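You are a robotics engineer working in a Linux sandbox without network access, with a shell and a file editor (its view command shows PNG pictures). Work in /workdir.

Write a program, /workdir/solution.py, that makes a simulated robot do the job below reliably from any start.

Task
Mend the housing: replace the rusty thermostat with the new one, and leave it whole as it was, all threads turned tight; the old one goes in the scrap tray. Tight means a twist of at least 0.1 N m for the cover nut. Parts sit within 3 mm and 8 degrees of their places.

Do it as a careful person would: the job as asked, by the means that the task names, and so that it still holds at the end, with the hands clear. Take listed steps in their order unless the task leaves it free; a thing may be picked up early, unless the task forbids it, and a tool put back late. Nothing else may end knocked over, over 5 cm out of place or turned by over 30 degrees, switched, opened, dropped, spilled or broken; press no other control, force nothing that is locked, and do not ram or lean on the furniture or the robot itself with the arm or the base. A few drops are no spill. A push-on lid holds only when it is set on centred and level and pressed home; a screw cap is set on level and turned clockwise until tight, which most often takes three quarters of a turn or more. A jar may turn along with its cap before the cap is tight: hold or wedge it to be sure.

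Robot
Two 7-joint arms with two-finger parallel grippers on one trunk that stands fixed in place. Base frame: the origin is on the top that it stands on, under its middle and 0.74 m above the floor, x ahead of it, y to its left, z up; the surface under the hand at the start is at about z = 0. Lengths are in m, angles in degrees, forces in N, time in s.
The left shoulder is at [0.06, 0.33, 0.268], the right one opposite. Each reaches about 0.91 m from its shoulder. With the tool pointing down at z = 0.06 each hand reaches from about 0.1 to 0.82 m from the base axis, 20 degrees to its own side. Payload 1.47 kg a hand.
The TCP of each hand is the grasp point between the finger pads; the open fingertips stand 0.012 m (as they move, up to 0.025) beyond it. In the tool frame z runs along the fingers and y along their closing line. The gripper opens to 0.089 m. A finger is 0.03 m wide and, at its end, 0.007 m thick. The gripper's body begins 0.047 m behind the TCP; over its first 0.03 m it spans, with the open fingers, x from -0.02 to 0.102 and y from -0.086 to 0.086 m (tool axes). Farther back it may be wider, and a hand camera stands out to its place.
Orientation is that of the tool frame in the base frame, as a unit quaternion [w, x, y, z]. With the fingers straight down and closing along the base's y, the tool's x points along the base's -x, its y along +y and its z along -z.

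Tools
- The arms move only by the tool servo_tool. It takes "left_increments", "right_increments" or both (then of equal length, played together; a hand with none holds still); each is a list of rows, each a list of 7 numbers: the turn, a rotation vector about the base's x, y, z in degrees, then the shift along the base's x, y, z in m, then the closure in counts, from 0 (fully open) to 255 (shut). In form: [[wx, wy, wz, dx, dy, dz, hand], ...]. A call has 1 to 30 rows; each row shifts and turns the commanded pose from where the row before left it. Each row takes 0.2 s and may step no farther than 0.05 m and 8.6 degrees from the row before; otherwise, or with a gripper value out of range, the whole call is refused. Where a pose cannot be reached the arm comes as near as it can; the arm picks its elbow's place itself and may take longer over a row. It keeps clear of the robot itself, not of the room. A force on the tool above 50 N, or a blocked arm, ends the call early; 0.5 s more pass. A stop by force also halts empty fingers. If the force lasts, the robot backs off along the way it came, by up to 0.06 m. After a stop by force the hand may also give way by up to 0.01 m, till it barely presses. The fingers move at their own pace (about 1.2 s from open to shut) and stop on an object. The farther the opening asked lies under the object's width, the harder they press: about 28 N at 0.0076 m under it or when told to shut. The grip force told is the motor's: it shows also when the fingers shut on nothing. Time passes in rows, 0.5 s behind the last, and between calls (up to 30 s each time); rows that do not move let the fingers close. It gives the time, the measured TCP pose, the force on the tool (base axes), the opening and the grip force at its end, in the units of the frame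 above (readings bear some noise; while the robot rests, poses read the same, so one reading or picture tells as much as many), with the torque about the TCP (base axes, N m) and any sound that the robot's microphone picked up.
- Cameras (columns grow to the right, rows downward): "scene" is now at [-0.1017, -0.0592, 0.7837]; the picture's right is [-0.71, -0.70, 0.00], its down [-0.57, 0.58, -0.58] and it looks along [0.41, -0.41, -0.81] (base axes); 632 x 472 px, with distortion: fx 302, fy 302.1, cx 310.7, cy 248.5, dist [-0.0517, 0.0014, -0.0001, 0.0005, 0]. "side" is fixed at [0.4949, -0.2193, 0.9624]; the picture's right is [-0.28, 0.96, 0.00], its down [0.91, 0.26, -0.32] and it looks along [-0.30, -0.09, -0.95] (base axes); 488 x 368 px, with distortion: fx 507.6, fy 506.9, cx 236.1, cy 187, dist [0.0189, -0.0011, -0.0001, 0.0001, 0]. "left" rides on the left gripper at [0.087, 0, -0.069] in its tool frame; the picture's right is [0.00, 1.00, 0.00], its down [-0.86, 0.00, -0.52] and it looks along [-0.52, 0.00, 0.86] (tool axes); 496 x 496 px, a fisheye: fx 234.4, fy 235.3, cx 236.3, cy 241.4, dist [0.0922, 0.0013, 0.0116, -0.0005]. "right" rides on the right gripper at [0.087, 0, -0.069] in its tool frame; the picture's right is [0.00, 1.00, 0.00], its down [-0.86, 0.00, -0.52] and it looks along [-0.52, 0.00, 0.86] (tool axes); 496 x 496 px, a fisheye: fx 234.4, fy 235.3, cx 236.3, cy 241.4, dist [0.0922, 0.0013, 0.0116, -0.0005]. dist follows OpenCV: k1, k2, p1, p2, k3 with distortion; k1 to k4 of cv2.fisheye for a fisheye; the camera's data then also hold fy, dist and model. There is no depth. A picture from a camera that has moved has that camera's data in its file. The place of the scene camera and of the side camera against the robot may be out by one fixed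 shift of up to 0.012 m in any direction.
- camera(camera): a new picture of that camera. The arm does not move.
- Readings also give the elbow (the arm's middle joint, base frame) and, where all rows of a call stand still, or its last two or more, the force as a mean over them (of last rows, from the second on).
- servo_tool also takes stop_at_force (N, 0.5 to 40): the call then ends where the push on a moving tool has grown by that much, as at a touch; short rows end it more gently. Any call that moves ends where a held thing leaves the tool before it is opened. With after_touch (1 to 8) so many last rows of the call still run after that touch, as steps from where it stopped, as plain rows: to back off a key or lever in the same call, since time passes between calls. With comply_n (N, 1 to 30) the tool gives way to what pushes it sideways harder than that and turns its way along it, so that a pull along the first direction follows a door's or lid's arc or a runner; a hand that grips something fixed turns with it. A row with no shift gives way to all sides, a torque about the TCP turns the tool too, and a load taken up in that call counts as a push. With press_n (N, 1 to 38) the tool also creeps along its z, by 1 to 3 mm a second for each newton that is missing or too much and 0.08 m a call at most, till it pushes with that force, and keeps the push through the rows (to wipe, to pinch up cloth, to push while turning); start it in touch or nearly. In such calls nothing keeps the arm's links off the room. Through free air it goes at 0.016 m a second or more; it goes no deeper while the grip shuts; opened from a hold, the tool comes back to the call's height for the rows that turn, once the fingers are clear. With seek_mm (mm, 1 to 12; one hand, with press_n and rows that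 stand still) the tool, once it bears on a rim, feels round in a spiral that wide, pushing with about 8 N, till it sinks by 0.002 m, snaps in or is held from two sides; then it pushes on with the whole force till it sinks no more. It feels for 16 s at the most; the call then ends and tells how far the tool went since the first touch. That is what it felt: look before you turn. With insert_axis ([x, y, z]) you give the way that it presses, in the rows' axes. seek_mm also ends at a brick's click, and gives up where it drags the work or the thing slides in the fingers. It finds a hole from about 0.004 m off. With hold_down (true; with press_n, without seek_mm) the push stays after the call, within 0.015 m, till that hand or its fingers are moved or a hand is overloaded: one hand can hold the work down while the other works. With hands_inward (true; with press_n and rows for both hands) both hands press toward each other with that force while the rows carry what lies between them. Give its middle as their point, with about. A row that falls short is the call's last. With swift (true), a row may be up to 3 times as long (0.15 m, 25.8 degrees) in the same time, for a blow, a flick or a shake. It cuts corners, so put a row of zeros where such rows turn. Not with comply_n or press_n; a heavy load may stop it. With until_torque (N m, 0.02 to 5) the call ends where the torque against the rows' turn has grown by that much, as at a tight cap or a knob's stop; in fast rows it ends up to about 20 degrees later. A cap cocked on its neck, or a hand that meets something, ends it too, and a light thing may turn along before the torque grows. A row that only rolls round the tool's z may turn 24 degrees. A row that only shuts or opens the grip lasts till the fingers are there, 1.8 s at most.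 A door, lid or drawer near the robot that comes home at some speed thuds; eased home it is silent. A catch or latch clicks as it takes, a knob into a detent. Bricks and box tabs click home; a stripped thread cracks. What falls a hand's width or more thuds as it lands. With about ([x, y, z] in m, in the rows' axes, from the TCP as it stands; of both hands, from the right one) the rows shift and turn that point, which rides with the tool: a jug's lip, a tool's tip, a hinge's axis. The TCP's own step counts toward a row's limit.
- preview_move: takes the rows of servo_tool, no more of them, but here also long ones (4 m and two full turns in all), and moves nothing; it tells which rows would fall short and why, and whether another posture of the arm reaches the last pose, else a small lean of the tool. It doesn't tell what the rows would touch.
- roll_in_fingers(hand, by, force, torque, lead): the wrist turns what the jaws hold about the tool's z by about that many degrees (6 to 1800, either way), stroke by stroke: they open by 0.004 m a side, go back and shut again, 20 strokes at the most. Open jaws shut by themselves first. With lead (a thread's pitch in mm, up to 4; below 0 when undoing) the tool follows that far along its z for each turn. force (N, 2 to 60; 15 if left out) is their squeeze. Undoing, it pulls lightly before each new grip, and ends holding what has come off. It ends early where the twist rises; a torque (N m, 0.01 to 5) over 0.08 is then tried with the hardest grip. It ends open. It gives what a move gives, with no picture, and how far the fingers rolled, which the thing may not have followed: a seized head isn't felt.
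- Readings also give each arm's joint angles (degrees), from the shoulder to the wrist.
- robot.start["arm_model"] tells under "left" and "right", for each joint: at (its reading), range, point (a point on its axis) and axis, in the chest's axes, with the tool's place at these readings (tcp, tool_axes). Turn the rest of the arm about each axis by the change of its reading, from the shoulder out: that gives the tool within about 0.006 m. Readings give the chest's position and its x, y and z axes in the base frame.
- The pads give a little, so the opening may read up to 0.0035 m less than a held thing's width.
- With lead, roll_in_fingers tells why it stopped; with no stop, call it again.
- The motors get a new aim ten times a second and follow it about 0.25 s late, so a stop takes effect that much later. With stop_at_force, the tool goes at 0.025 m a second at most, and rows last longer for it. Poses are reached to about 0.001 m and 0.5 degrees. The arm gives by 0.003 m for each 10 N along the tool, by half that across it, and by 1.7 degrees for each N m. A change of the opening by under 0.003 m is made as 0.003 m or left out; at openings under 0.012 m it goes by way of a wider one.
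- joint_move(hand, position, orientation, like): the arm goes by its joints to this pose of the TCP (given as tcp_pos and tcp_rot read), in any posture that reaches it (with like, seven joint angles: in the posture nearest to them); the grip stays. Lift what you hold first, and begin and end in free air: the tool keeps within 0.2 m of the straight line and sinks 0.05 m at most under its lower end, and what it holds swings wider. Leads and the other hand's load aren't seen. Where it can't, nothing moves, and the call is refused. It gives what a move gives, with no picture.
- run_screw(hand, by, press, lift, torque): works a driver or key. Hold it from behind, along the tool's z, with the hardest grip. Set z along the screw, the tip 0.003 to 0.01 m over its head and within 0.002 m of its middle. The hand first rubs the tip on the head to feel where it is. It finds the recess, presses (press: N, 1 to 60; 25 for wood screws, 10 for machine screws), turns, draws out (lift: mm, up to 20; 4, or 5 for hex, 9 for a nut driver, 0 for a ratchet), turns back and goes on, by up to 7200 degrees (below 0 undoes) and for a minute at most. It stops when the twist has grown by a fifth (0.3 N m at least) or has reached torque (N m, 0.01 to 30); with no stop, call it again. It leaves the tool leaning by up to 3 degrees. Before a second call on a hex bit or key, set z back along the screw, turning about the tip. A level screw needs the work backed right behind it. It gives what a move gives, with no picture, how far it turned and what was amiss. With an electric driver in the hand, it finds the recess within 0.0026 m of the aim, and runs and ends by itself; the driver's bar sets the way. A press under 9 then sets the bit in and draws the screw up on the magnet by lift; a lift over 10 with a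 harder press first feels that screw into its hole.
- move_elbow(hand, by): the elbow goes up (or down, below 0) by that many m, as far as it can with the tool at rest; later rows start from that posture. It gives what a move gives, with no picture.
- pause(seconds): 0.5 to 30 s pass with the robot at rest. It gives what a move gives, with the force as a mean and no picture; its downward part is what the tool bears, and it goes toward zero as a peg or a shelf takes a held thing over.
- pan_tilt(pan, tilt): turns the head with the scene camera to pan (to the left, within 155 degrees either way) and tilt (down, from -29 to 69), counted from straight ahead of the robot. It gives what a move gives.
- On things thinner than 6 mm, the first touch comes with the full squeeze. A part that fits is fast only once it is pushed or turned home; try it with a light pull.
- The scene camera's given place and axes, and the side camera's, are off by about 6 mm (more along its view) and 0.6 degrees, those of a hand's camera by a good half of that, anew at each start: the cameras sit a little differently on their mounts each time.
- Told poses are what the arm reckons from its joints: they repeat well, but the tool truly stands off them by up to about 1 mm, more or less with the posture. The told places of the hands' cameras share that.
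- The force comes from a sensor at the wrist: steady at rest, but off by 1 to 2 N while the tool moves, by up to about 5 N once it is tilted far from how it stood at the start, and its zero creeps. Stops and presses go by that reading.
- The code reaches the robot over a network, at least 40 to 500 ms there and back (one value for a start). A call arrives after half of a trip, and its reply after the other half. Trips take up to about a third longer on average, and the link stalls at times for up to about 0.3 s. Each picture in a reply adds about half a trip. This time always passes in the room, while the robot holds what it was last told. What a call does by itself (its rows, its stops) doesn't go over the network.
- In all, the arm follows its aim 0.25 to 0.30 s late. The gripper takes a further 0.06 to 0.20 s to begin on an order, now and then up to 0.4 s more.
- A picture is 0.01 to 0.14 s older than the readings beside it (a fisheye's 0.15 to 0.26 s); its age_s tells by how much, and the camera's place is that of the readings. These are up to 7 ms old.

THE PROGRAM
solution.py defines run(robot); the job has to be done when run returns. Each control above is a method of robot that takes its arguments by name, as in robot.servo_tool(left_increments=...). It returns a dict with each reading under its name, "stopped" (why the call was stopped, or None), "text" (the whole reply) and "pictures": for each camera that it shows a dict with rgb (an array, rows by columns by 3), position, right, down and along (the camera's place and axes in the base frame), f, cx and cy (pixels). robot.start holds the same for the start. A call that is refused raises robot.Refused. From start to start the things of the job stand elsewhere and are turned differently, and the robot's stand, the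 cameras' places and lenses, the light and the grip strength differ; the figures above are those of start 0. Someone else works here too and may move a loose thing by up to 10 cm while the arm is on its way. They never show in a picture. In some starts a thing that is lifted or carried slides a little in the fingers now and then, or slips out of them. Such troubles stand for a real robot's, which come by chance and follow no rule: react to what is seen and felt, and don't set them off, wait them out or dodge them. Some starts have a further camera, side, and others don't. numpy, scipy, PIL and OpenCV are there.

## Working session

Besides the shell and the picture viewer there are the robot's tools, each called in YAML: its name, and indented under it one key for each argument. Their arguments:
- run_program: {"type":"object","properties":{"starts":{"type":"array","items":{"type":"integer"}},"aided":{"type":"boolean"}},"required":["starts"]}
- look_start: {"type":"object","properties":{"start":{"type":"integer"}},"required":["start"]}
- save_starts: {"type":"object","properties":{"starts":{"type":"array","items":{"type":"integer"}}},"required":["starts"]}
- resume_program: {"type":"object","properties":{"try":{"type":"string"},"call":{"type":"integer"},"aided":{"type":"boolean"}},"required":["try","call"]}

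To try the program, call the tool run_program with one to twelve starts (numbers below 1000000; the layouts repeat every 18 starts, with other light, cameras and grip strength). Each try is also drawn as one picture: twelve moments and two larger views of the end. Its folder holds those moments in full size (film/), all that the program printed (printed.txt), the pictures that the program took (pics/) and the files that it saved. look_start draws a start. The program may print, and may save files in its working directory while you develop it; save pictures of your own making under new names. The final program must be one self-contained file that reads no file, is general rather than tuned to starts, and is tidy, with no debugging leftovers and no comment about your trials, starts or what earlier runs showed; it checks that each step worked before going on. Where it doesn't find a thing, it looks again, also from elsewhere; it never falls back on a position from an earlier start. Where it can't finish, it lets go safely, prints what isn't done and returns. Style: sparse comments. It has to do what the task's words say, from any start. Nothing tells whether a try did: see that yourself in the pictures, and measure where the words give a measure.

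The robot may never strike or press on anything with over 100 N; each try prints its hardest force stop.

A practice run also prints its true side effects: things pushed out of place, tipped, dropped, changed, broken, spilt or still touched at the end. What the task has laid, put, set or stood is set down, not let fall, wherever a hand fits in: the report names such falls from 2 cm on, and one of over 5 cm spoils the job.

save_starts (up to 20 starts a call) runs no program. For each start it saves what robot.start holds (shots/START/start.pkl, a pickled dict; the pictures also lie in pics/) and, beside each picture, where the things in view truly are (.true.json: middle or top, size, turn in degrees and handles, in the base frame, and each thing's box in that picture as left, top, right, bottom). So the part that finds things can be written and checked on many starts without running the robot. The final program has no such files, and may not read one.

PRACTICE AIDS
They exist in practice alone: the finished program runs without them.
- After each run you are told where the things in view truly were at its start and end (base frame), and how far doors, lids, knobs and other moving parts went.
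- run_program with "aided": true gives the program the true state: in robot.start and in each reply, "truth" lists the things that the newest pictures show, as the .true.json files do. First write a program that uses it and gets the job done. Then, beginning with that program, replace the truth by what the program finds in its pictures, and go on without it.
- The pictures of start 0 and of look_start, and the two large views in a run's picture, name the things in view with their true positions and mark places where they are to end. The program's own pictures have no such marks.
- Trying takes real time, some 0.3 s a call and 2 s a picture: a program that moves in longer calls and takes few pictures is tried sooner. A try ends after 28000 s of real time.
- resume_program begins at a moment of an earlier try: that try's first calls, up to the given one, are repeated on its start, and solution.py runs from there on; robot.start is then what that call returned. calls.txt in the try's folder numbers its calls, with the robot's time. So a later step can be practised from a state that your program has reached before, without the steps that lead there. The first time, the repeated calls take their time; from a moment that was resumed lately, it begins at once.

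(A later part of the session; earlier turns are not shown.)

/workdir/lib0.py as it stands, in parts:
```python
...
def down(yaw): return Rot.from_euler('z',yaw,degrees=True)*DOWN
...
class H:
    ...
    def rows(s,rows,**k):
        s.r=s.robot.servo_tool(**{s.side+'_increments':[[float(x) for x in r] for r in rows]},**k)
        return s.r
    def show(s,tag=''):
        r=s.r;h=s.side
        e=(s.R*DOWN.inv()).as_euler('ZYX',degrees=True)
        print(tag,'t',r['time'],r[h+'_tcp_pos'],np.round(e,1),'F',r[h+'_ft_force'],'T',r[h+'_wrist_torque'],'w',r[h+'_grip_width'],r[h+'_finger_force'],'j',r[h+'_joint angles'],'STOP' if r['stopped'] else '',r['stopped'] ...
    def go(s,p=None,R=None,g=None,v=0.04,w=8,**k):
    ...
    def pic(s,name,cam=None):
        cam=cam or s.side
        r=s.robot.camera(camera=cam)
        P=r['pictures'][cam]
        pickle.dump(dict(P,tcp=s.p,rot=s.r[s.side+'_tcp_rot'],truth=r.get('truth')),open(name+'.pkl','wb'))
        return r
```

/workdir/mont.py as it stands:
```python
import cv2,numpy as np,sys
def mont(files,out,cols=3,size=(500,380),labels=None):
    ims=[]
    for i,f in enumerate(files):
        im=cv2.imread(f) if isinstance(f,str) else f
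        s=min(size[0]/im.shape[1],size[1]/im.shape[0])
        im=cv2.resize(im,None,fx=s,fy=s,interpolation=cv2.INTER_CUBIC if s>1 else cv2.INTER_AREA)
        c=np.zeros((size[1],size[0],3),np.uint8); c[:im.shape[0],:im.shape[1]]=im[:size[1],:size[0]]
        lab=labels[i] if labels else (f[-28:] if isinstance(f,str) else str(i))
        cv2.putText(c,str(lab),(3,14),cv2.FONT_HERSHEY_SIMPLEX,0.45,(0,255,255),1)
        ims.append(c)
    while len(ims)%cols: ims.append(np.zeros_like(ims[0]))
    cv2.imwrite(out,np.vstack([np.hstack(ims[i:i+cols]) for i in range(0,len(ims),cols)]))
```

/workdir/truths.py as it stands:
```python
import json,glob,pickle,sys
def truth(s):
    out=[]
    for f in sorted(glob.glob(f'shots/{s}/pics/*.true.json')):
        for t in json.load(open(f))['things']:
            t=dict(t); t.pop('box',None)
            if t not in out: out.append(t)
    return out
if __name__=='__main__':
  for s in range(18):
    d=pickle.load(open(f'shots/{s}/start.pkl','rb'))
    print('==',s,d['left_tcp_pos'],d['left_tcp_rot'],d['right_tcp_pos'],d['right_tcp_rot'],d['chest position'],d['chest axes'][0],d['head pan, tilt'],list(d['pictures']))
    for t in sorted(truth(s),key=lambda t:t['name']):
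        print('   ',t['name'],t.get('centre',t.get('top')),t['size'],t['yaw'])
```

run_program:
  starts: [1]
  aided: true

```text
start 1: the program ran to its end; ended at 256 s after 33 calls; force stops 0; side effects: none; picture: runs/003_start1/film.png
truly, at the start (base frame, m): new thermostat middle [0.329, 0.091, 0.025], turned 167.0 degrees; outlet cover middle [0.26, -0.02, 0.093], turned -90.0 degrees; cover nut middle [0.26, 0.028, 0.099], turned -90.0 degrees; cover nut middle [0.26, -0.068, 0.099], turned -90.0 degrees; rusty thermostat middle [0.26, -0.02, 0.057], turned -90.0 degrees; stat scrap top [0.209, -0.229, 0.004], turned -92.0 degrees; thermostat housing leaflet middle [0.497, 0.053, 0.133], turned -84.0 degrees; scrap tray middle [0.209, -0.229, 0.018], turned -92.0 degrees
truly, at the end (base frame, m): new thermostat middle [0.329, 0.091, 0.025], turned 167.0 degrees; outlet cover middle [0.26, -0.02, 0.093], turned -90.0 degrees; cover nut middle [0.26, 0.028, 0.099], turned -90.0 degrees; cover nut middle [0.26, -0.068, 0.106], turned -121.0 degrees; rusty thermostat middle [0.26, -0.02, 0.057], turned -90.0 degrees; stat scrap top [0.209, -0.229, 0.004], turned -92.0 degrees; scrap tray middle [0.209, -0.229, 0.018], turned -92.0 degrees; thermostat housing leaflet middle [0.497, 0.053, 0.133], turned -84.0 degrees; flange nut middle [0.257, 0.401, 0.007], turned -90.0 degrees; flange nut middle [0.257, 0.447, 0.007], turned -90.0 degrees; flange nut middle [0.207, 0.401, 0.007], turned -90.0 degrees; blue banded camshaft middle [0.319, 0.52, 0.033], turned -90.0 degrees; flange nut middle [0.207, 0.447, 0.007], turned -90.0 degrees; red banded camshaft middle [0.383, 0.52, 0.033], turned -90.0 degrees; bearing bridge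 middle [0.257, 0.563, 0.009], turned 0.0 degrees; bearing bridge middle [0.207, 0.563, 0.009], turned 0.0 degrees
.01] w 0.0293 0.0 j [58.0, -17.7, -5.6, 154.2, -2.6, 43.1, -35.2]  
roll t 73.5 [0.2601, -0.068, 0.1216] [-91.5   0.4   0.2] F [0.2, -0.1, 0.0] T [0.01, 0.04, 0.0] w 0.0232 0.1 j [68.5, -18.6, -16.3, 154.3, -7.5, 43.4, -30.2]  
   > fingers rolled: -360.0
   > strokes: 5
   T cover nut [0.26, 0.028, 0.099] -90.0 0 [0.092, 0.105]
   T cover nut [0.26, -0.068, 0.1] -122.0 0 [0.093, 0.106]
roll t 111.2 [0.26, -0.0679, 0.1226] [-91.5   0.6  -0. ] F [0.1, 0.0, -0.2] T [0.01, 0.01, 0.01] w 0.0213 0.0 j [69.0, -18.9, -17.1, 154.3, -7.4, 43.5, -30.5]  
   > fingers rolled: -360.0
   > strokes: 4
   T cover nut [0.26, 0.028, 0.099] -90.0 0 [0.092, 0.105]
   T cover nut [0.26, -0.068, 0.101] -122.0 0 [0.094, 0.107]
roll t 147.5 [0.2602, -0.0689, 0.1236] [-91.    0.7  -0.1] F [0.3, -0.3, -0.2] T [0.05, 0.04, 0.0] w 0.0213 0.1 j [67.7, -19.0, -15.9, 154.4, -6.7, 43.7, -31.5]  
   > fingers rolled: -360.0
   > strokes: 4
   T cover nut [0.26, 0.028, 0.099] -90.0 0 [0.092, 0.105]
   T cover nut [0.26, -0.068, 0.102] -122.0 0 [0.096, 0.109]
roll t 183.8 [0.2603, -0.0685, 0.1248] [-90.8   0.9  -0.4] F [0.1, -0.4, -0.1] T [0.05, 0.03, 0.0] w 0.0213 0.0 j [68.6, -19.2, -17.0, 154.2, -6.7, 43.9, -31.9]  
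   > fingers rolled: -360.0
   > strokes: 4
   T cover nut [0.26, 0.028, 0.099] -90.0 0 [0.092, 0.105]
   T cover nut [0.26, -0.068, 0.103] -122.0 0 [0.097, 0.11]
roll t 220.1 [0.2604, -0.0679, 0.1256] [-90.5   1.1  -0.8] F [0.0, -0.3, -0.3] T [0.05, 0.01, 0.0] w 0.0213 0.0 j [69.0, -19.3, -17.5, 154.0, -6.3, 44.1, -32.6]  
   > fingers rolled: -360.0
   > strokes: 4
   T cover nut [0.26, 0.028, 0.099] -90.0 0 [0.092, 0.105]
   T cover nut [0.26, -0.068, 0.105] -121.0 0 [0.098, 0.111]
roll t 255.9 [0.2606, -0.0676, 0.1264] [-90.1   1.1  -1. ] F [0.2, -0.5, -0.2] T [0.08, 0.03, -0.01] w 0.0213 0.0 j [69.2, -19.2, -17.8, 153.7, -6.2, 44.6, -33.2]  
   > fingers rolled: -360.0
   > strokes: 4
   T cover nut [0.26, 0.028, 0.099] -90.0 0 [0.092, 0.105]
   T cover nut [0.26, -0.068, 0.106] -121.0 0 [0.099, 0.112]
dict_keys(['stopped', 'text', 'time', 'left_tcp_pos', 'left_tcp_rot', 'left_ft_force', 'left_mean force', 'left_wrist_torque', 'left_grip_width', 'left_finger_force', 'left_joint angles', 'left_elbow', 'right_tcp_pos', 'right_tcp_rot', 'right_ft_force', 'right_mean force', 'right_wrist_torque', 'right_grip_width', 'right_finger_force', 'right_joint angles', 'right_elbow', 'chest position', 'chest axes', 'head pan, tilt', 'fingers rolled', 'strokes', 'truth', 'pictures'])
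```

```bash
cd /workdir; sed -n 3,24p runs/003_start1/printed.txt | cut -c1-150; python3 -c "
from mont import *
import glob
f=sorted(glob.glob('runs/003_start1/pics/0*.png'))[4:]
ims=[cv2.imread(x)[::-1,::-1][100:300,160:360] for x in f]
mont([ims[i] for i in (0,1,7)],'tmp/a.png',size=(496,496))
"
```

```text
go t 7.2 [0.2603, -0.0685, 0.1998] [-90.   0.   0.] F [-0.1, 0.0, -0.1] T [0.0, 0.0, -0.01] w 0.0887 0.1 j [58.5, -26.1, -5.6, 146.5, -2.8, 59.4, -35.
50 t 8.4 [0.2603, -0.0685, 0.1999] [-90.    0.2   0. ] F [-0.1, 0.0, -0.1] T [0.01, -0.01, 0.0] w 0.072 0.2 j [58.6, -26.1, -5.6, 146.6, -2.8, 59.4, -
100 t 9.7 [0.2603, -0.0685, 0.1999] [-90.    0.2   0. ] F [0.0, 0.0, -0.1] T [0.01, 0.0, 0.0] w 0.054 0.1 j [58.6, -26.1, -5.6, 146.6, -2.8, 59.4, -35
150 t 10.9 [0.2603, -0.0685, 0.1999] [-90.    0.2   0. ] F [0.0, 0.1, 0.0] T [0.0, 0.0, 0.0] w 0.0367 0.0 j [58.6, -26.1, -5.6, 146.6, -2.8, 59.4, -35
170 t 11.9 [0.2603, -0.0685, 0.1999] [-90.    0.2   0. ] F [-0.1, 0.0, 0.0] T [0.0, -0.01, 0.0] w 0.03 0.0 j [58.6, -26.1, -5.6, 146.6, -2.8, 59.4, -3
190 t 13.2 [0.2603, -0.0685, 0.1998] [-90.    0.2   0. ] F [-0.1, 0.0, -0.1] T [0.01, 0.0, 0.0] w 0.0227 0.0 j [58.6, -26.1, -5.6, 146.6, -2.8, 59.4, 
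200 t 14.5 [0.2603, -0.0685, 0.1998] [-90.    0.2   0. ] F [0.0, 0.0, -0.1] T [0.01, 0.01, 0.0] w 0.0187 0.1 j [58.6, -26.1, -5.6, 146.6, -2.8, 59.3, 
210 t 15.9 [0.2603, -0.0685, 0.1997] [-90.    0.2   0. ] F [0.0, 0.0, 0.0] T [0.01, 0.0, -0.01] w 0.016 0.0 j [58.6, -26.1, -5.6, 146.6, -2.8, 59.3, -
220 t 16.7 [0.2603, -0.0685, 0.1997] [-90.    0.2   0. ] F [0.1, -0.1, -0.1] T [0.02, 0.03, 0.0] w 0.012 0.2 j [58.6, -26.1, -5.6, 146.6, -2.8, 59.3, 
230 t 18.1 [0.2604, -0.0685, 0.2008] [-90.    0.2   0. ] F [0.2, 0.2, 0.0] T [-0.02, 0.03, 0.0] w 0.008 0.1 j [58.6, -26.2, -5.6, 146.5, -2.8, 59.5, -
240 t 19.4 [0.2603, -0.0685, 0.2007] [-90.    0.2   0. ] F [0.2, 0.2, -0.1] T [-0.03, 0.03, 0.01] w 0.006 0.0 j [58.6, -26.2, -5.6, 146.5, -2.8, 59.5,
255 t 20.4 [0.2603, -0.0685, 0.2007] [-90.    0.2   0. ] F [0.4, 0.2, 0.0] T [-0.03, 0.06, 0.0] w 0.0 21.6 j [58.6, -26.2, -5.6, 146.5, -2.8, 59.5, -3
170 t 21.9 [0.2604, -0.0685, 0.2006] [-90.    0.2   0. ] F [0.3, 0.2, 0.0] T [-0.04, 0.05, 0.0] w 0.03 0.0 j [58.6, -26.2, -5.6, 146.5, -2.8, 59.5, -3
go t 22.9 [0.2593, -0.0684, 0.1391] [-89.8  -0.2  -0.2] F [0.1, -0.1, -0.3] T [0.01, 0.02, 0.0] w 0.0793 0.1 j [58.3, -20.0, -5.7, 152.5, -2.5, 47.7, 
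go t 24.3 [0.2602, -0.0677, 0.1214] [-89.8  -0.1  -0.2] F [0.2, 0.0, 0.3] T [0.01, 0.02, 0.0] w 0.0887 0.0 j [58.2, -17.4, -5.7, 153.8, -2.4, 43.8, -3
   T cover nut [0.26, 0.028, 0.099] -90.0 0 [0.092, 0.105]
   T cover nut [0.26, -0.068, 0.099] -90.0 0 [0.092, 0.105]
grip t 26.7 [0.26, -0.0676, 0.1214] [-90.2   0.2   0.3] F [-2.6, -0.2, 0.7] T [0.03, 0.11, 0.08] w 0.0147 28.1 j [58.1, -17.8, -5.5, 154.3, -2.6, 43.2
   T cover nut [0.26, 0.028, 0.099] -90.0 0 [0.092, 0.105]
   T cover nut [0.26, -0.068, 0.099] -90.0 0 [0.092, 0.105]
open t 28.1 [0.2609, -0.0679, 0.1212] [-90.2   0.2   0.3] F [0.4, -0.1, -0.1] T [0.02, 0.06, 0.01] w 0.0293 0.0 j [58.0, -17.7, -5.6, 154.2, -2.6, 43.
roll t 73.5 [0.2601, -0.068, 0.1216] [-91.5   0.4   0.2] F [0.2, -0.1, 0.0] T [0.01, 0.04, 0.0] w 0.0232 0.1 j [68.5, -18.6, -16.3, 154.3, -7.5, 43.4,
```

View /workdir/tmp/a.png

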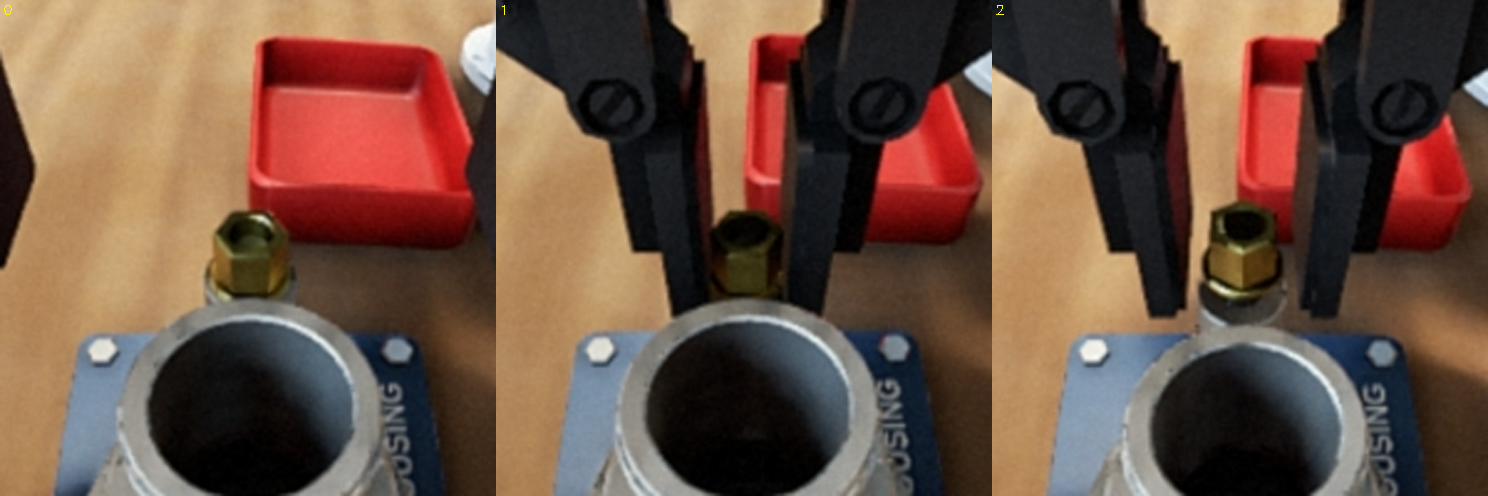

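```bash
cd /workdir; tail -3 runs/003_start1/calls.txt; cat >> lib0.py <<'E'
import time
T0=time.time()
def tr(r,names=('cover nut',)):
    for t in r.get('truth') or []:
        if t['name'] in names: print('   T',t['name'],t['centre'],t['yaw'],t['tilt'],t['foot_top_z'])
def extra(r):
    for l in r['text'].split('\n'):
        if not l.startswith(('time','left_','right_','chest','head')): print('   >',l)
E
cat lib0.py > solution.py; cat >> solution.py <<'E'
def run(robot):
    R=H(robot,'right')
    t=time.time()
    R.r=robot.pause(seconds=0.5); R.show('start')
    for i in range(12):
        R.r=robot.roll_in_fingers(hand='right',by=-180,force=30,lead=-1.25)
        R.show('roll'); extra(R.r); tr(R.pic('c%d'%i)); print(time.time()-t)
        if R.r['right_finger_force']>5: break
    R.g=255
    R.go(R.p+[0,0,0.03],stop_at_force=8,v=0.005); tr(R.pic('d0'))
    R.go(R.p+[0,0,0.0],down(0)); tr(R.pic('d1'))
E
```

```text
31 220.2 s camera
32 255.9 s roll_in_fingers
33 256.0 s camera
```

resume_program:
  try: "003_start1"
  call: 32
  aided: true

```text
start 1: the program ran to its end; ended at 271 s after 7 calls; force stops 0; side effects: stat nut1 is still touched; picture: runs/004_start1/film.png
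truly, at the start (base frame, m): new thermostat middle [0.329, 0.091, 0.025], turned 167.0 degrees; outlet cover middle [0.26, -0.02, 0.093], turned -90.0 degrees; cover nut middle [0.26, 0.028, 0.099], turned -90.0 degrees; cover nut middle [0.26, -0.068, 0.099], turned -90.0 degrees; rusty thermostat middle [0.26, -0.02, 0.057], turned -90.0 degrees; stat scrap top [0.209, -0.229, 0.004], turned -92.0 degrees; thermostat housing leaflet middle [0.497, 0.053, 0.133], turned -84.0 degrees; scrap tray middle [0.209, -0.229, 0.018], turned -92.0 degrees
truly, at the end (base frame, m): new thermostat middle [0.329, 0.091, 0.025], turned 167.0 degrees; outlet cover middle [0.26, -0.02, 0.093], turned -90.0 degrees; cover nut middle [0.26, 0.028, 0.099], turned -90.0 degrees; cover nut middle [0.261, -0.07, 0.142], turned -31.0 degrees; rusty thermostat middle [0.26, -0.02, 0.057], turned -90.0 degrees; stat scrap top [0.209, -0.229, 0.004], turned -92.0 degrees; scrap tray middle [0.209, -0.229, 0.018], turned -92.0 degrees; thermostat housing leaflet middle [0.497, 0.053, 0.133], turned -84.0 degrees; flange nut middle [0.257, 0.401, 0.007], turned -90.0 degrees; flange nut middle [0.257, 0.447, 0.007], turned -90.0 degrees; flange nut middle [0.207, 0.401, 0.007], turned -90.0 degrees; blue banded camshaft middle [0.319, 0.52, 0.033], turned -90.0 degrees; flange nut middle [0.207, 0.447, 0.007], turned -90.0 degrees; red banded camshaft middle [0.383, 0.52, 0.033], turned -90.0 degrees; bearing bridge middle [0.257, 0.563, 0.009], turned 0.0 degrees; bearing bridge middle [0.207, 0.563, 0.009], turned 0.0 degrees
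start t 257.0 [0.2604, -0.0677, 0.1264] [-90.1   1.1  -1. ] F [0.1, -0.6, -0.3] T [0.09, 0.03, -0.01] w 0.0213 0.0 j [69.2, -19.2, -17.8, 153.7, -6.2, 44.6, -33.2]  
roll t 266.0 [0.261, -0.0692, 0.1326] [69.9 -0.6  1.4] F [-0.1, -0.6, -0.4] T [0.09, 0.01, -0.01] w 0.0132 28.0 j [108.2, -33.7, -56.7, 151.6, -33.3, 53.3, -172.1] STOP it has come off its thread and is still held
   > fingers rolled: -160.0
   > strokes: 2
   > stopped: it has come off its thread and is still held
   T cover nut [0.26, 0.028, 0.099] -90.0 0 [0.092, 0.105]
   T cover nut [0.26, -0.068, 0.112] 39.0 2 [0.105, 0.119]
13.323677778244019
go t 268.0 [0.2608, -0.0694, 0.163] [69.9 -0.6  1.4] F [0.4, -0.6, -0.5] T [0.08, 0.07, -0.01] w 0.0132 27.9 j [111.9, -41.6, -56.5, 148.4, -36.8, 62.7, -167.8]  
   T cover nut [0.26, 0.028, 0.099] -90.0 0 [0.092, 0.105]
   T cover nut [0.26, -0.068, 0.143] 39.0 2 [0.136, 0.15]
go t 270.8 [0.261, -0.0698, 0.1625] [0.2 0.1 0. ] F [0.2, -0.6, -0.3] T [0.09, 0.03, 0.01] w 0.0132 27.8 j [97.8, -31.2, -43.8, 149.5, -25.3, 56.9, -107.3]  
   T cover nut [0.26, 0.028, 0.099] -90.0 0 [0.092, 0.105]
   T cover nut [0.261, -0.07, 0.142] -31.0 1 [0.135, 0.149]
```

```bash
cd /workdir; ls runs; cut -c1-170 runs/004*/printed.txt | grep -v "0.028, 0.099"
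```

```text
002_start1
003_start1
004_start1
start t 257.0 [0.2604, -0.0677, 0.1264] [-90.1   1.1  -1. ] F [0.1, -0.6, -0.3] T [0.09, 0.03, -0.01] w 0.0213 0.0 j [69.2, -19.2, -17.8, 153.7, -6.2, 44.6, -33.2]  
roll t 266.0 [0.261, -0.0692, 0.1326] [69.9 -0.6  1.4] F [-0.1, -0.6, -0.4] T [0.09, 0.01, -0.01] w 0.0132 28.0 j [108.2, -33.7, -56.7, 151.6, -33.3, 53.3, -172.1] STOP i
   > fingers rolled: -160.0
   > strokes: 2
   > stopped: it has come off its thread and is still held
   T cover nut [0.26, -0.068, 0.112] 39.0 2 [0.105, 0.119]
13.323677778244019
go t 268.0 [0.2608, -0.0694, 0.163] [69.9 -0.6  1.4] F [0.4, -0.6, -0.5] T [0.08, 0.07, -0.01] w 0.0132 27.9 j [111.9, -41.6, -56.5, 148.4, -36.8, 62.7, -167.8]  
   T cover nut [0.26, -0.068, 0.143] 39.0 2 [0.136, 0.15]
go t 270.8 [0.261, -0.0698, 0.1625] [0.2 0.1 0. ] F [0.2, -0.6, -0.3] T [0.09, 0.03, 0.01] w 0.0132 27.8 j [97.8, -31.2, -43.8, 149.5, -25.3, 56.9, -107.3]  
   T cover nut [0.261, -0.07, 0.142] -31.0 1 [0.135, 0.149]
```

```bash
cd /workdir; cat runs/004_start1/calls.txt | tail -9; cat >> lib0.py <<'E'
def roll_rows(R,deg,g,dz=0.0,step=23.0):
    n=int(np.ceil(abs(deg)/step))
    return [[0,0,deg/n,0,0,dz/n,g]]*n
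def still(g,n=1): return [[0]*6+[g]]*n
E
cat lib0.py > solution.py; cat >> solution.py <<'E'
def run(robot):
    R=H(robot,'right'); L=H(robot,'left')
    L.go([0.3,0.35,0.38])
    R.r=L.r
    R.go([0.3,-0.2,0.33],g=190)
    R.go([0.26,-0.068,0.16],down(-90)); R.pic('a')
    for i in range(3):
        R.rows([[0,0,0,0,0,0.001,190]]); R.show('up1')
    for i in range(3):
        R.rows([[0,0,0,0,0,-0.001,190]]); R.show('dn1')
    for i in range(3):
        R.rows([[0,0,0,0.0003,0,0,190]]); R.show('x+.3')
    for i in range(3):
        R.rows([[0,0,0,-0.0003,0,0,190]]); R.show('x-.3')
    for d in (-90,60,60,60,-180):
      for dz in (0.0003,0):
        try:
            R.rows(roll_rows(R,d,190,dz*np.sign(d))); R.show('roll %s'%dz); break
        except robot.Refused as e: print('refused',e)
    r=robot.preview_move(right_increments=[[0,0,0,0,0,-0.04,190],[0,0,0,-0.19,-0.1,-0.06,190],[0,0,0,0.8,0,0,190]])
    print(r)
E
```

```text
31 220.2 s camera
32 255.9 s roll_in_fingers
33 257.0 s pause
34 266.0 s roll_in_fingers
35 266.1 s camera
36 268.0 s servo_tool
37 268.1 s camera
38 270.8 s servo_tool
39 270.9 s camera
```

run_program:
  starts: [1]
  aided: true

```text
start 1: the program ran to its end; ended at 25 s after 22 calls; force stops 0; side effects: none; picture: runs/005_start1/film.png
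truly, at the start (base frame, m): new thermostat middle [0.329, 0.091, 0.025], turned 167.0 degrees; outlet cover middle [0.26, -0.02, 0.093], turned -90.0 degrees; cover nut middle [0.26, 0.028, 0.099], turned -90.0 degrees; cover nut middle [0.26, -0.068, 0.099], turned -90.0 degrees; rusty thermostat middle [0.26, -0.02, 0.057], turned -90.0 degrees; stat scrap top [0.209, -0.229, 0.004], turned -92.0 degrees; thermostat housing leaflet middle [0.497, 0.053, 0.133], turned -84.0 degrees; scrap tray middle [0.209, -0.229, 0.018], turned -92.0 degrees
truly, at the end (base frame, m): new thermostat middle [0.329, 0.091, 0.025], turned 167.0 degrees; outlet cover middle [0.26, -0.02, 0.093], turned -90.0 degrees; cover nut middle [0.26, 0.028, 0.099], turned -90.0 degrees; cover nut middle [0.26, -0.068, 0.099], turned -90.0 degrees; rusty thermostat middle [0.26, -0.02, 0.057], turned -90.0 degrees; stat scrap top [0.209, -0.229, 0.004], turned -92.0 degrees; scrap tray middle [0.209, -0.229, 0.018], turned -92.0 degrees; thermostat housing leaflet middle [0.497, 0.053, 0.133], turned -84.0 degrees; flange nut middle [0.257, 0.401, 0.007], turned -90.0 degrees; flange nut middle [0.257, 0.447, 0.007], turned -90.0 degrees; flange nut middle [0.207, 0.401, 0.007], turned -90.0 degrees; blue banded camshaft middle [0.319, 0.52, 0.033], turned -90.0 degrees; flange nut middle [0.207, 0.447, 0.007], turned -90.0 degrees; red banded camshaft middle [0.383, 0.52, 0.033], turned -90.0 degrees; bearing bridge middle [0.257, 0.563, 0.009], turned 0.0 degrees; bearing bridge middle [0.207, 0.563, 0.009], turned 0.0 degrees
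 reaches the last pose from here)', 'right hand would fall short': 'row 3 (row 3: joint 1 at its end (1 is at the shoulder); short by 0.109 m and 0.0 degrees; no clear posture reaches the last pose from here)', 'truth': [{'name': 'new thermostat', 'centre': [0.329, 0.091, 0.025], 'size': [0.053, 0.053, 0.048], 'yaw': 167.0, 'tilt': 13, 'foot_top_z': [-0.005, 0.056]}, {'name': 'outlet cover', 'centre': [0.26, -0.02, 0.093], 'size': [0.12, 0.069, 0.062], 'yaw': -90.0, 'tilt': 0, 'foot_top_z': [0.062, 0.124]}, {'name': 'cover nut', 'centre': [0.26, 0.028, 0.099], 'size': [0.017, 0.017, 0.013], 'yaw': -90.0, 'tilt': 0, 'foot_top_z': [0.092, 0.105]}, {'name': 'cover nut', 'centre': [0.26, -0.068, 0.099], 'size': [0.017, 0.017, 0.013], 'yaw': -90.0, 'tilt': 0, 'foot_top_z': [0.092, 0.105]}, {'name': 'rusty thermostat', 'centre': [0.26, -0.02, 0.057], 'size': [0.053, 0.053, 0.048], 'yaw': -90.0, 'tilt': 0, 'foot_top_z': [0.033, 0.081]}, {'name': 'stat scrap', 'top': [0.209, -0.229, 0.004], 'size': [0.122, 0.092], 'yaw': -92.0}, {'name': 'scrap tray', 'centre': [0.209, -0.229, 0.018], 'size': [0.13, 0.1, 0.035], 'yaw': -92.0, 'tilt': 0, 'foot_top_z': [0.0, 0.035]}, {'name': 'thermostat housing leaflet', 'centre': [0.497, 0.053, 0.133], 'size': [0.42, 0.193, 0.265], 'yaw': -84.0, 'tilt': 0, 'foot_top_z': [0.0, 0.265]}, {'name': 'flange nut', 'centre': [0.257, 0.401, 0.007], 'size': [0.017, 0.017, 0.013], 'yaw': -90.0, 'tilt': 0, 'foot_top_z': [0.0, 0.013]}, {'name': 'flange nut', 'centre': [0.257, 0.447, 0.007], 'size': [0.017, 0.017, 0.013], 'yaw': -90.0, 'tilt': 0, 'foot_top_z': [0.0, 0.013]}, {'name': 'flange nut', 'centre': [0.207, 0.401, 0.007], 'size': [0.017, 0.017, 0.013], 'yaw': -90.0, 'tilt': 0, 'foot_top_z': [0.0, 0.013]}, {'name': 'blue banded camshaft', 'centre': [0.319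, 0.52, 0.033], 'size': [0.254, 0.057, 0.057], 'yaw': -90.0, 'tilt': 0, 'foot_top_z': [0.005, 0.062]}, {'name': 'flange nut', 'centre': [0.207, 0.447, 0.007], 'size': [0.017, 0.017, 0.013], 'yaw': -90.0, 'tilt': 0, 'foot_top_z': [0.0, 0.013]}, {'name': 'red banded camshaft', 'centre': [0.383, 0.52, 0.033], 'size': [0.254, 0.057, 0.057], 'yaw': -90.0, 'tilt': 0, 'foot_top_z': [0.005, 0.062]}, {'name': 'bearing bridge', 'centre': [0.257, 0.563, 0.009], 'size': [0.018, 0.16, 0.018], 'yaw': 0.0, 'tilt': 0, 'foot_top_z': [0.0, 0.018]}, {'name': 'bearing bridge', 'centre': [0.207, 0.563, 0.009], 'size': [0.018, 0.16, 0.018], 'yaw': 0.0, 'tilt': 0, 'foot_top_z': [0.0, 0.018]}], 'pictures': {}}
```

```bash
cd /workdir; cut -c1-200 runs/005*/printed.txt | sed 's/F \[.*j \[/j [/' | head -22
```

```text
go t 2.8 [0.3006, 0.3499, 0.3806] [0.1 0.  0. ] j [40.7, -51.5, -23.3, 127.2, -18.4, 101.2, -158.0]  
go t 4.0 [0.3001, -0.2003, 0.3304] [ 0.  -0.1 -0.3] j [73.1, -48.3, -27.8, 133.5, -20.7, 91.4, -126.7]  
go t 7.0 [0.26, -0.0681, 0.159] [-90.2   0.    0. ] j [59.6, -22.4, -6.8, 150.9, -3.4, 51.4, -34.5]  
up1 t 8.0 [0.2602, -0.0681, 0.1602] [-90.    0.2   0.2] j [59.6, -22.7, -6.9, 150.9, -3.4, 51.5, -34.7]  
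up1 t 8.8 [0.2602, -0.0683, 0.1613] [-90.    0.2   0.2] j [59.6, -22.8, -6.9, 150.8, -3.3, 51.7, -34.7]  
up1 t 9.7 [0.2603, -0.0682, 0.1625] [-90.    0.2   0.2] j [59.6, -22.9, -6.9, 150.7, -3.3, 51.9, -34.7]  
dn1 t 10.5 [0.2602, -0.0682, 0.1613] [-90.    0.1   0.1] j [59.6, -22.8, -6.9, 150.8, -3.3, 51.7, -34.7]  
dn1 t 11.3 [0.26, -0.0682, 0.1603] [-90.    0.1   0.1] j [59.6, -22.7, -6.9, 150.9, -3.3, 51.5, -34.7]  
dn1 t 12.2 [0.26, -0.0682, 0.1603] [-90.    0.2   0.2] j [59.6, -22.7, -6.9, 150.9, -3.3, 51.5, -34.7]  
x+.3 t 13.0 [0.26, -0.0682, 0.1603] [-90.    0.2   0.2] j [59.6, -22.7, -6.9, 150.9, -3.3, 51.5, -34.7]  
x+.3 t 13.8 [0.261, -0.0686, 0.159] [-90.    0.1   0.1] j [59.5, -22.5, -7.0, 150.9, -3.4, 51.3, -34.8]  
x+.3 t 14.7 [0.261, -0.0686, 0.1591] [-90.    0.2   0.2] j [59.5, -22.5, -7.0, 150.9, -3.4, 51.3, -34.8]  
x-.3 t 15.5 [0.261, -0.0686, 0.1591] [-90.    0.2   0.2] j [59.5, -22.5, -7.0, 150.9, -3.4, 51.3, -34.8]  
x-.3 t 16.4 [0.261, -0.0686, 0.1591] [-90.    0.2   0.2] j [59.5, -22.5, -7.0, 150.9, -3.4, 51.3, -34.8]  
x-.3 t 17.2 [0.2601, -0.0682, 0.1591] [-90.    0.2   0.2] j [59.6, -22.6, -6.9, 151.0, -3.3, 51.3, -34.7]  
roll 0.0003 t 18.6 [0.2605, -0.0685, 0.159] [-1.8e+02  0.0e+00  1.0e-01] j [45.1, -22.4, 7.4, 150.8, 3.4, 51.5, 49.8]  
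roll 0.0003 t 19.8 [0.2601, -0.0682, 0.1599] [-1.199e+02  1.000e-01  1.000e-01] j [54.1, -22.5, -1.4, 150.9, -0.8, 51.4, -6.8]  
roll 0.0003 t 21.0 [0.2605, -0.0683, 0.1596] [-59.9   0.2   0.1] j [65.0, -23.0, -12.3, 150.9, -6.0, 51.5, -62.7]  
roll 0.0003 t 22.3 [0.2606, -0.0682, 0.1597] [0.2 0.2 0.3] j [76.3, -24.3, -23.4, 150.6, -11.5, 52.3, -118.4]  
roll 0.0003 t 24.5 [0.2605, -0.0684, 0.1603] [1.799e+02 2.000e-01 1.000e-01] j [44.1, -22.7, 8.5, 150.8, 3.9, 51.6, 49.6]  
{'stopped': None, 'text': 'right hand would fall short: row 3 (row 3: joint 1 at its end (1 is at the shoulder); short by 0.109 m and 0.0 degrees; no clear posture reaches the last pose from here)', '
```

```bash
cd /workdir; python3 -c "
from truths import *
for s in range(18):
    for t in truth(s):
        if t['name']=='new thermostat': print(s,t['centre'],t['yaw'],t['tilt'],t['foot_top_z'])
"
cat lib0.py > solution.py; cat >> solution.py <<'E'
def run(robot):
    R=H(robot,'right'); L=H(robot,'left')
    L.go([0.3,0.35,0.38])
    R.r=L.r
    R.go([0.3,-0.2,0.33],g=190)
    for ny,park in ((-0.068,[0.33,-0.16]),(0.028,[0.33,-0.22])):
        R.go([0.26,ny,0.17],down(-90),g=190)
        R.go([0.26,ny,0.16],down(-179.9)); R.pic('a')
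        z=0.1205
        R.go([0.26,ny,z],down(-179.9))
        for i in range(12):
            R.rows(still(255)+roll_rows(R,180,255,0.000625)); R.show('turn'); 
            R.rows(still(190)+roll_rows(R,-180,190)); 
            if i%3==0 or i>9: R.show('back');tr(R.r)
        R.rows(still(255))
        for i in range(6):
            R.rows(roll_rows(R,30,255,0.0001)); R.show('turn')
            R.rows([[0,0,0,0,0,0.002,255]]); R.show('pull'); tr(R.r)
            if R.r['right_ft_force'][2]>-1.5: break
            R.rows([[0,0,0,0,0,-0.002,255]])
        R.g=255
        R.go(R.p+[0,0,0.03],stop_at_force=8,v=0.005); tr(R.r)
        R.go([0.26,ny,0.17],down(0)); tr(R.pic('held%d'%(ny>0)))
        R.go(park+[0.17]); R.go(park+[0.04]); R.go(park+[0.02],stop_at_force=3,v=0.002); extra(R.r); tr(R.r)
        R.rows(still(170)); R.g=170; R.show('rel');tr(R.r)
        R.go(park+[0.05]); tr(R.pic('park%d'%(ny>0)))
        R.go(park+[0.17])
E
```

```text
0 [0.278, -0.062, 0.024] 173.0 0 [0.0, 0.048]
1 [0.329, 0.091, 0.025] 167.0 13 [-0.005, 0.056]
2 [0.304, 0.069, 0.032] 136.0 0 [0.008, 0.056]
3 [0.16, -0.114, 0.024] -55.0 0 [0.0, 0.048]
4 [0.356, -0.112, 0.024] 65.0 0 [0.0, 0.048]
5 [0.368, 0.217, 0.024] -55.0 0 [0.0, 0.048]
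6 [0.187, 0.172, 0.025] 99.0 14 [-0.006, 0.056]
7 [0.341, 0.035, 0.024] -23.0 0 [0.0, 0.048]
8 [0.174, 0.139, 0.024] -71.0 0 [0.0, 0.048]
9 [0.14, 0.054, 0.025] 125.0 14 [-0.005, 0.055]
10 [0.085, 0.103, 0.024] 95.0 0 [0.0, 0.048]
11 [0.106, -0.067, 0.024] -155.0 0 [0.0, 0.048]
12 [0.181, 0.153, 0.025] 17.0 8 [-0.003, 0.053]
13 [0.287, 0.098, 0.025] -26.0 14 [-0.006, 0.057]
14 [0.076, -0.174, 0.024] -43.0 0 [0.0, 0.048]
15 [0.093, -0.097, 0.024] -141.0 0 [0.0, 0.048]
16 [0.273, 0.091, 0.025] -96.0 13 [-0.005, 0.055]
17 [0.346, 0.059, 0.024] -95.0 0 [0.0, 0.048]
```

run_program:
  starts: [1]
  aided: true

```text
start 1: the program ran to its end; ended at 199 s after 84 calls; force stops 0; side effects: none; picture: runs/006_start1/film.png
truly, at the start (base frame, m): new thermostat middle [0.329, 0.091, 0.025], turned 167.0 degrees; outlet cover middle [0.26, -0.02, 0.093], turned -90.0 degrees; cover nut middle [0.26, 0.028, 0.099], turned -90.0 degrees; cover nut middle [0.26, -0.068, 0.099], turned -90.0 degrees; rusty thermostat middle [0.26, -0.02, 0.057], turned -90.0 degrees; stat scrap top [0.209, -0.229, 0.004], turned -92.0 degrees; thermostat housing leaflet middle [0.497, 0.053, 0.133], turned -84.0 degrees; scrap tray middle [0.209, -0.229, 0.018], turned -92.0 degrees
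truly, at the end (base frame, m): new thermostat middle [0.329, 0.091, 0.025], turned 167.0 degrees; outlet cover middle [0.26, -0.02, 0.093], turned -90.0 degrees; cover nut middle [0.331, -0.22, 0.007], turned 90.0 degrees; cover nut middle [0.329, -0.16, 0.007], turned 90.0 degrees; rusty thermostat middle [0.26, -0.02, 0.057], turned -90.0 degrees; stat scrap top [0.209, -0.229, 0.004], turned -92.0 degrees; scrap tray middle [0.209, -0.229, 0.018], turned -92.0 degrees; thermostat housing leaflet middle [0.497, 0.053, 0.133], turned -84.0 degrees; flange nut middle [0.257, 0.401, 0.007], turned -90.0 degrees; flange nut middle [0.257, 0.447, 0.007], turned -90.0 degrees; flange nut middle [0.207, 0.401, 0.007], turned -90.0 degrees; blue banded camshaft middle [0.319, 0.52, 0.033], turned -90.0 degrees; flange nut middle [0.207, 0.447, 0.007], turned -90.0 degrees; red banded camshaft middle [0.383, 0.52, 0.033], turned -90.0 degrees; bearing bridge middle [0.257, 0.563, 0.009], turned 0.0 degrees; bearing bridge middle [0.207, 0.563, 0.009], turned 0.0 degrees
l t 181.8 [0.2605, 0.0277, 0.1323] [-149.8   -0.    -0.4] F [-0.1, -0.6, -0.4] T [0.09, 0.0, 0.0] w 0.0132 27.8 j [30.5, -4.0, 30.0, 137.9, 3.2, 45.4, 28.1]  
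   T cover nut [0.26, 0.028, 0.108] -59.0 0 [0.102, 0.115]
   T cover nut [0.329, -0.16, 0.007] 90.0 0 [0.0, 0.013]
go t 183.7 [0.26, 0.0282, 0.163] [-149.8   -0.    -0.4] F [0.3, -0.2, -0.5] T [0.05, 0.07, 0.0] w 0.0132 28.3 j [30.7, -7.5, 29.5, 135.5, 5.1, 51.0, 26.6]  
   T cover nut [0.26, 0.028, 0.139] -59.0 0 [0.132, 0.145]
   T cover nut [0.329, -0.16, 0.007] 90.0 0 [0.0, 0.013]
go t 188.1 [0.26, 0.028, 0.1706] [ 0.1  0.5 -0.1] F [-0.2, -0.3, -0.4] T [0.05, -0.02, -0.01] w 0.0132 27.5 j [40.9, -7.4, 19.4, 134.5, 3.4, 52.7, -122.1]  
   T cover nut [0.261, 0.028, 0.146] 91.0 0 [0.14, 0.153]
   T cover nut [0.329, -0.16, 0.007] 90.0 0 [0.0, 0.013]
go t 191.1 [0.3302, -0.2191, 0.1695] [0.  0.5 0. ] F [-0.1, -0.4, -0.4] T [0.07, -0.01, 0.0] w 0.0132 27.5 j [30.8, -32.0, -8.4, 155.8, -5.2, 56.4, -153.5]  
go t 192.7 [0.3309, -0.2198, 0.0406] [0.  0.1 0.1] F [0.0, -0.4, -0.4] T [0.07, 0.0, 0.01] w 0.0132 28.0 j [32.4, -9.8, -11.4, 164.8, -4.3, 25.0, -154.9]  
go t 194.7 [0.3295, -0.2195, 0.0304] [0.  0.2 0. ] F [0.0, -0.4, -0.6] T [0.07, 0.01, 0.01] w 0.0132 27.9 j [32.8, -7.4, -11.5, 165.1, -3.6, 22.4, -155.3] STOP stopped in row 7 (right hand): the force on the tool changed by as much as was asked; the commanded pose now lies on the row's line, as far along as the tool got
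   > right joints allow a turn about the tool's z of: [340.0, -20.0]
   > stopped in row 7 (right hand): the force on the tool changed by as much as was asked; the commanded pose now lies on the row's line, as far along as the tool got
   T cover nut [0.33, -0.219, 0.007] 90.0 0 [0.0, 0.013]
   T cover nut [0.329, -0.16, 0.007] 90.0 0 [0.0, 0.013]
rel t 196.6 [0.3302, -0.2207, 0.0304] [0.  0.2 0. ] F [-0.1, -0.3, -0.2] T [0.05, 0.0, 0.01] w 0.0293 0.0 j [32.6, -7.4, -11.6, 165.1, -3.7, 22.3, -155.5]  
   T cover nut [0.331, -0.22, 0.007] 90.0 0 [0.0, 0.013]
   T cover nut [0.329, -0.16, 0.007] 90.0 0 [0.0, 0.013]
go t 197.6 [0.33, -0.2197, 0.05] [0.  0.1 0.1] F [-0.2, -0.3, -0.3] T [0.04, -0.02, 0.0] w 0.0293 0.0 j [32.1, -12.3, -11.2, 164.7, -4.9, 27.6, -154.4]  
   T cover nut [0.331, -0.22, 0.007] 90.0 0 [0.0, 0.013]
   T cover nut [0.329, -0.16, 0.007] 90.0 0 [0.0, 0.013]
go t 199.2 [0.3291, -0.2204, 0.1698] [0.  0.1 0.1] F [0.0, -0.6, -0.4] T [0.1, 0.01, 0.01] w 0.0293 0.0 j [31.6, -32.8, -9.3, 156.3, -5.8, 56.3, -153.0]
```

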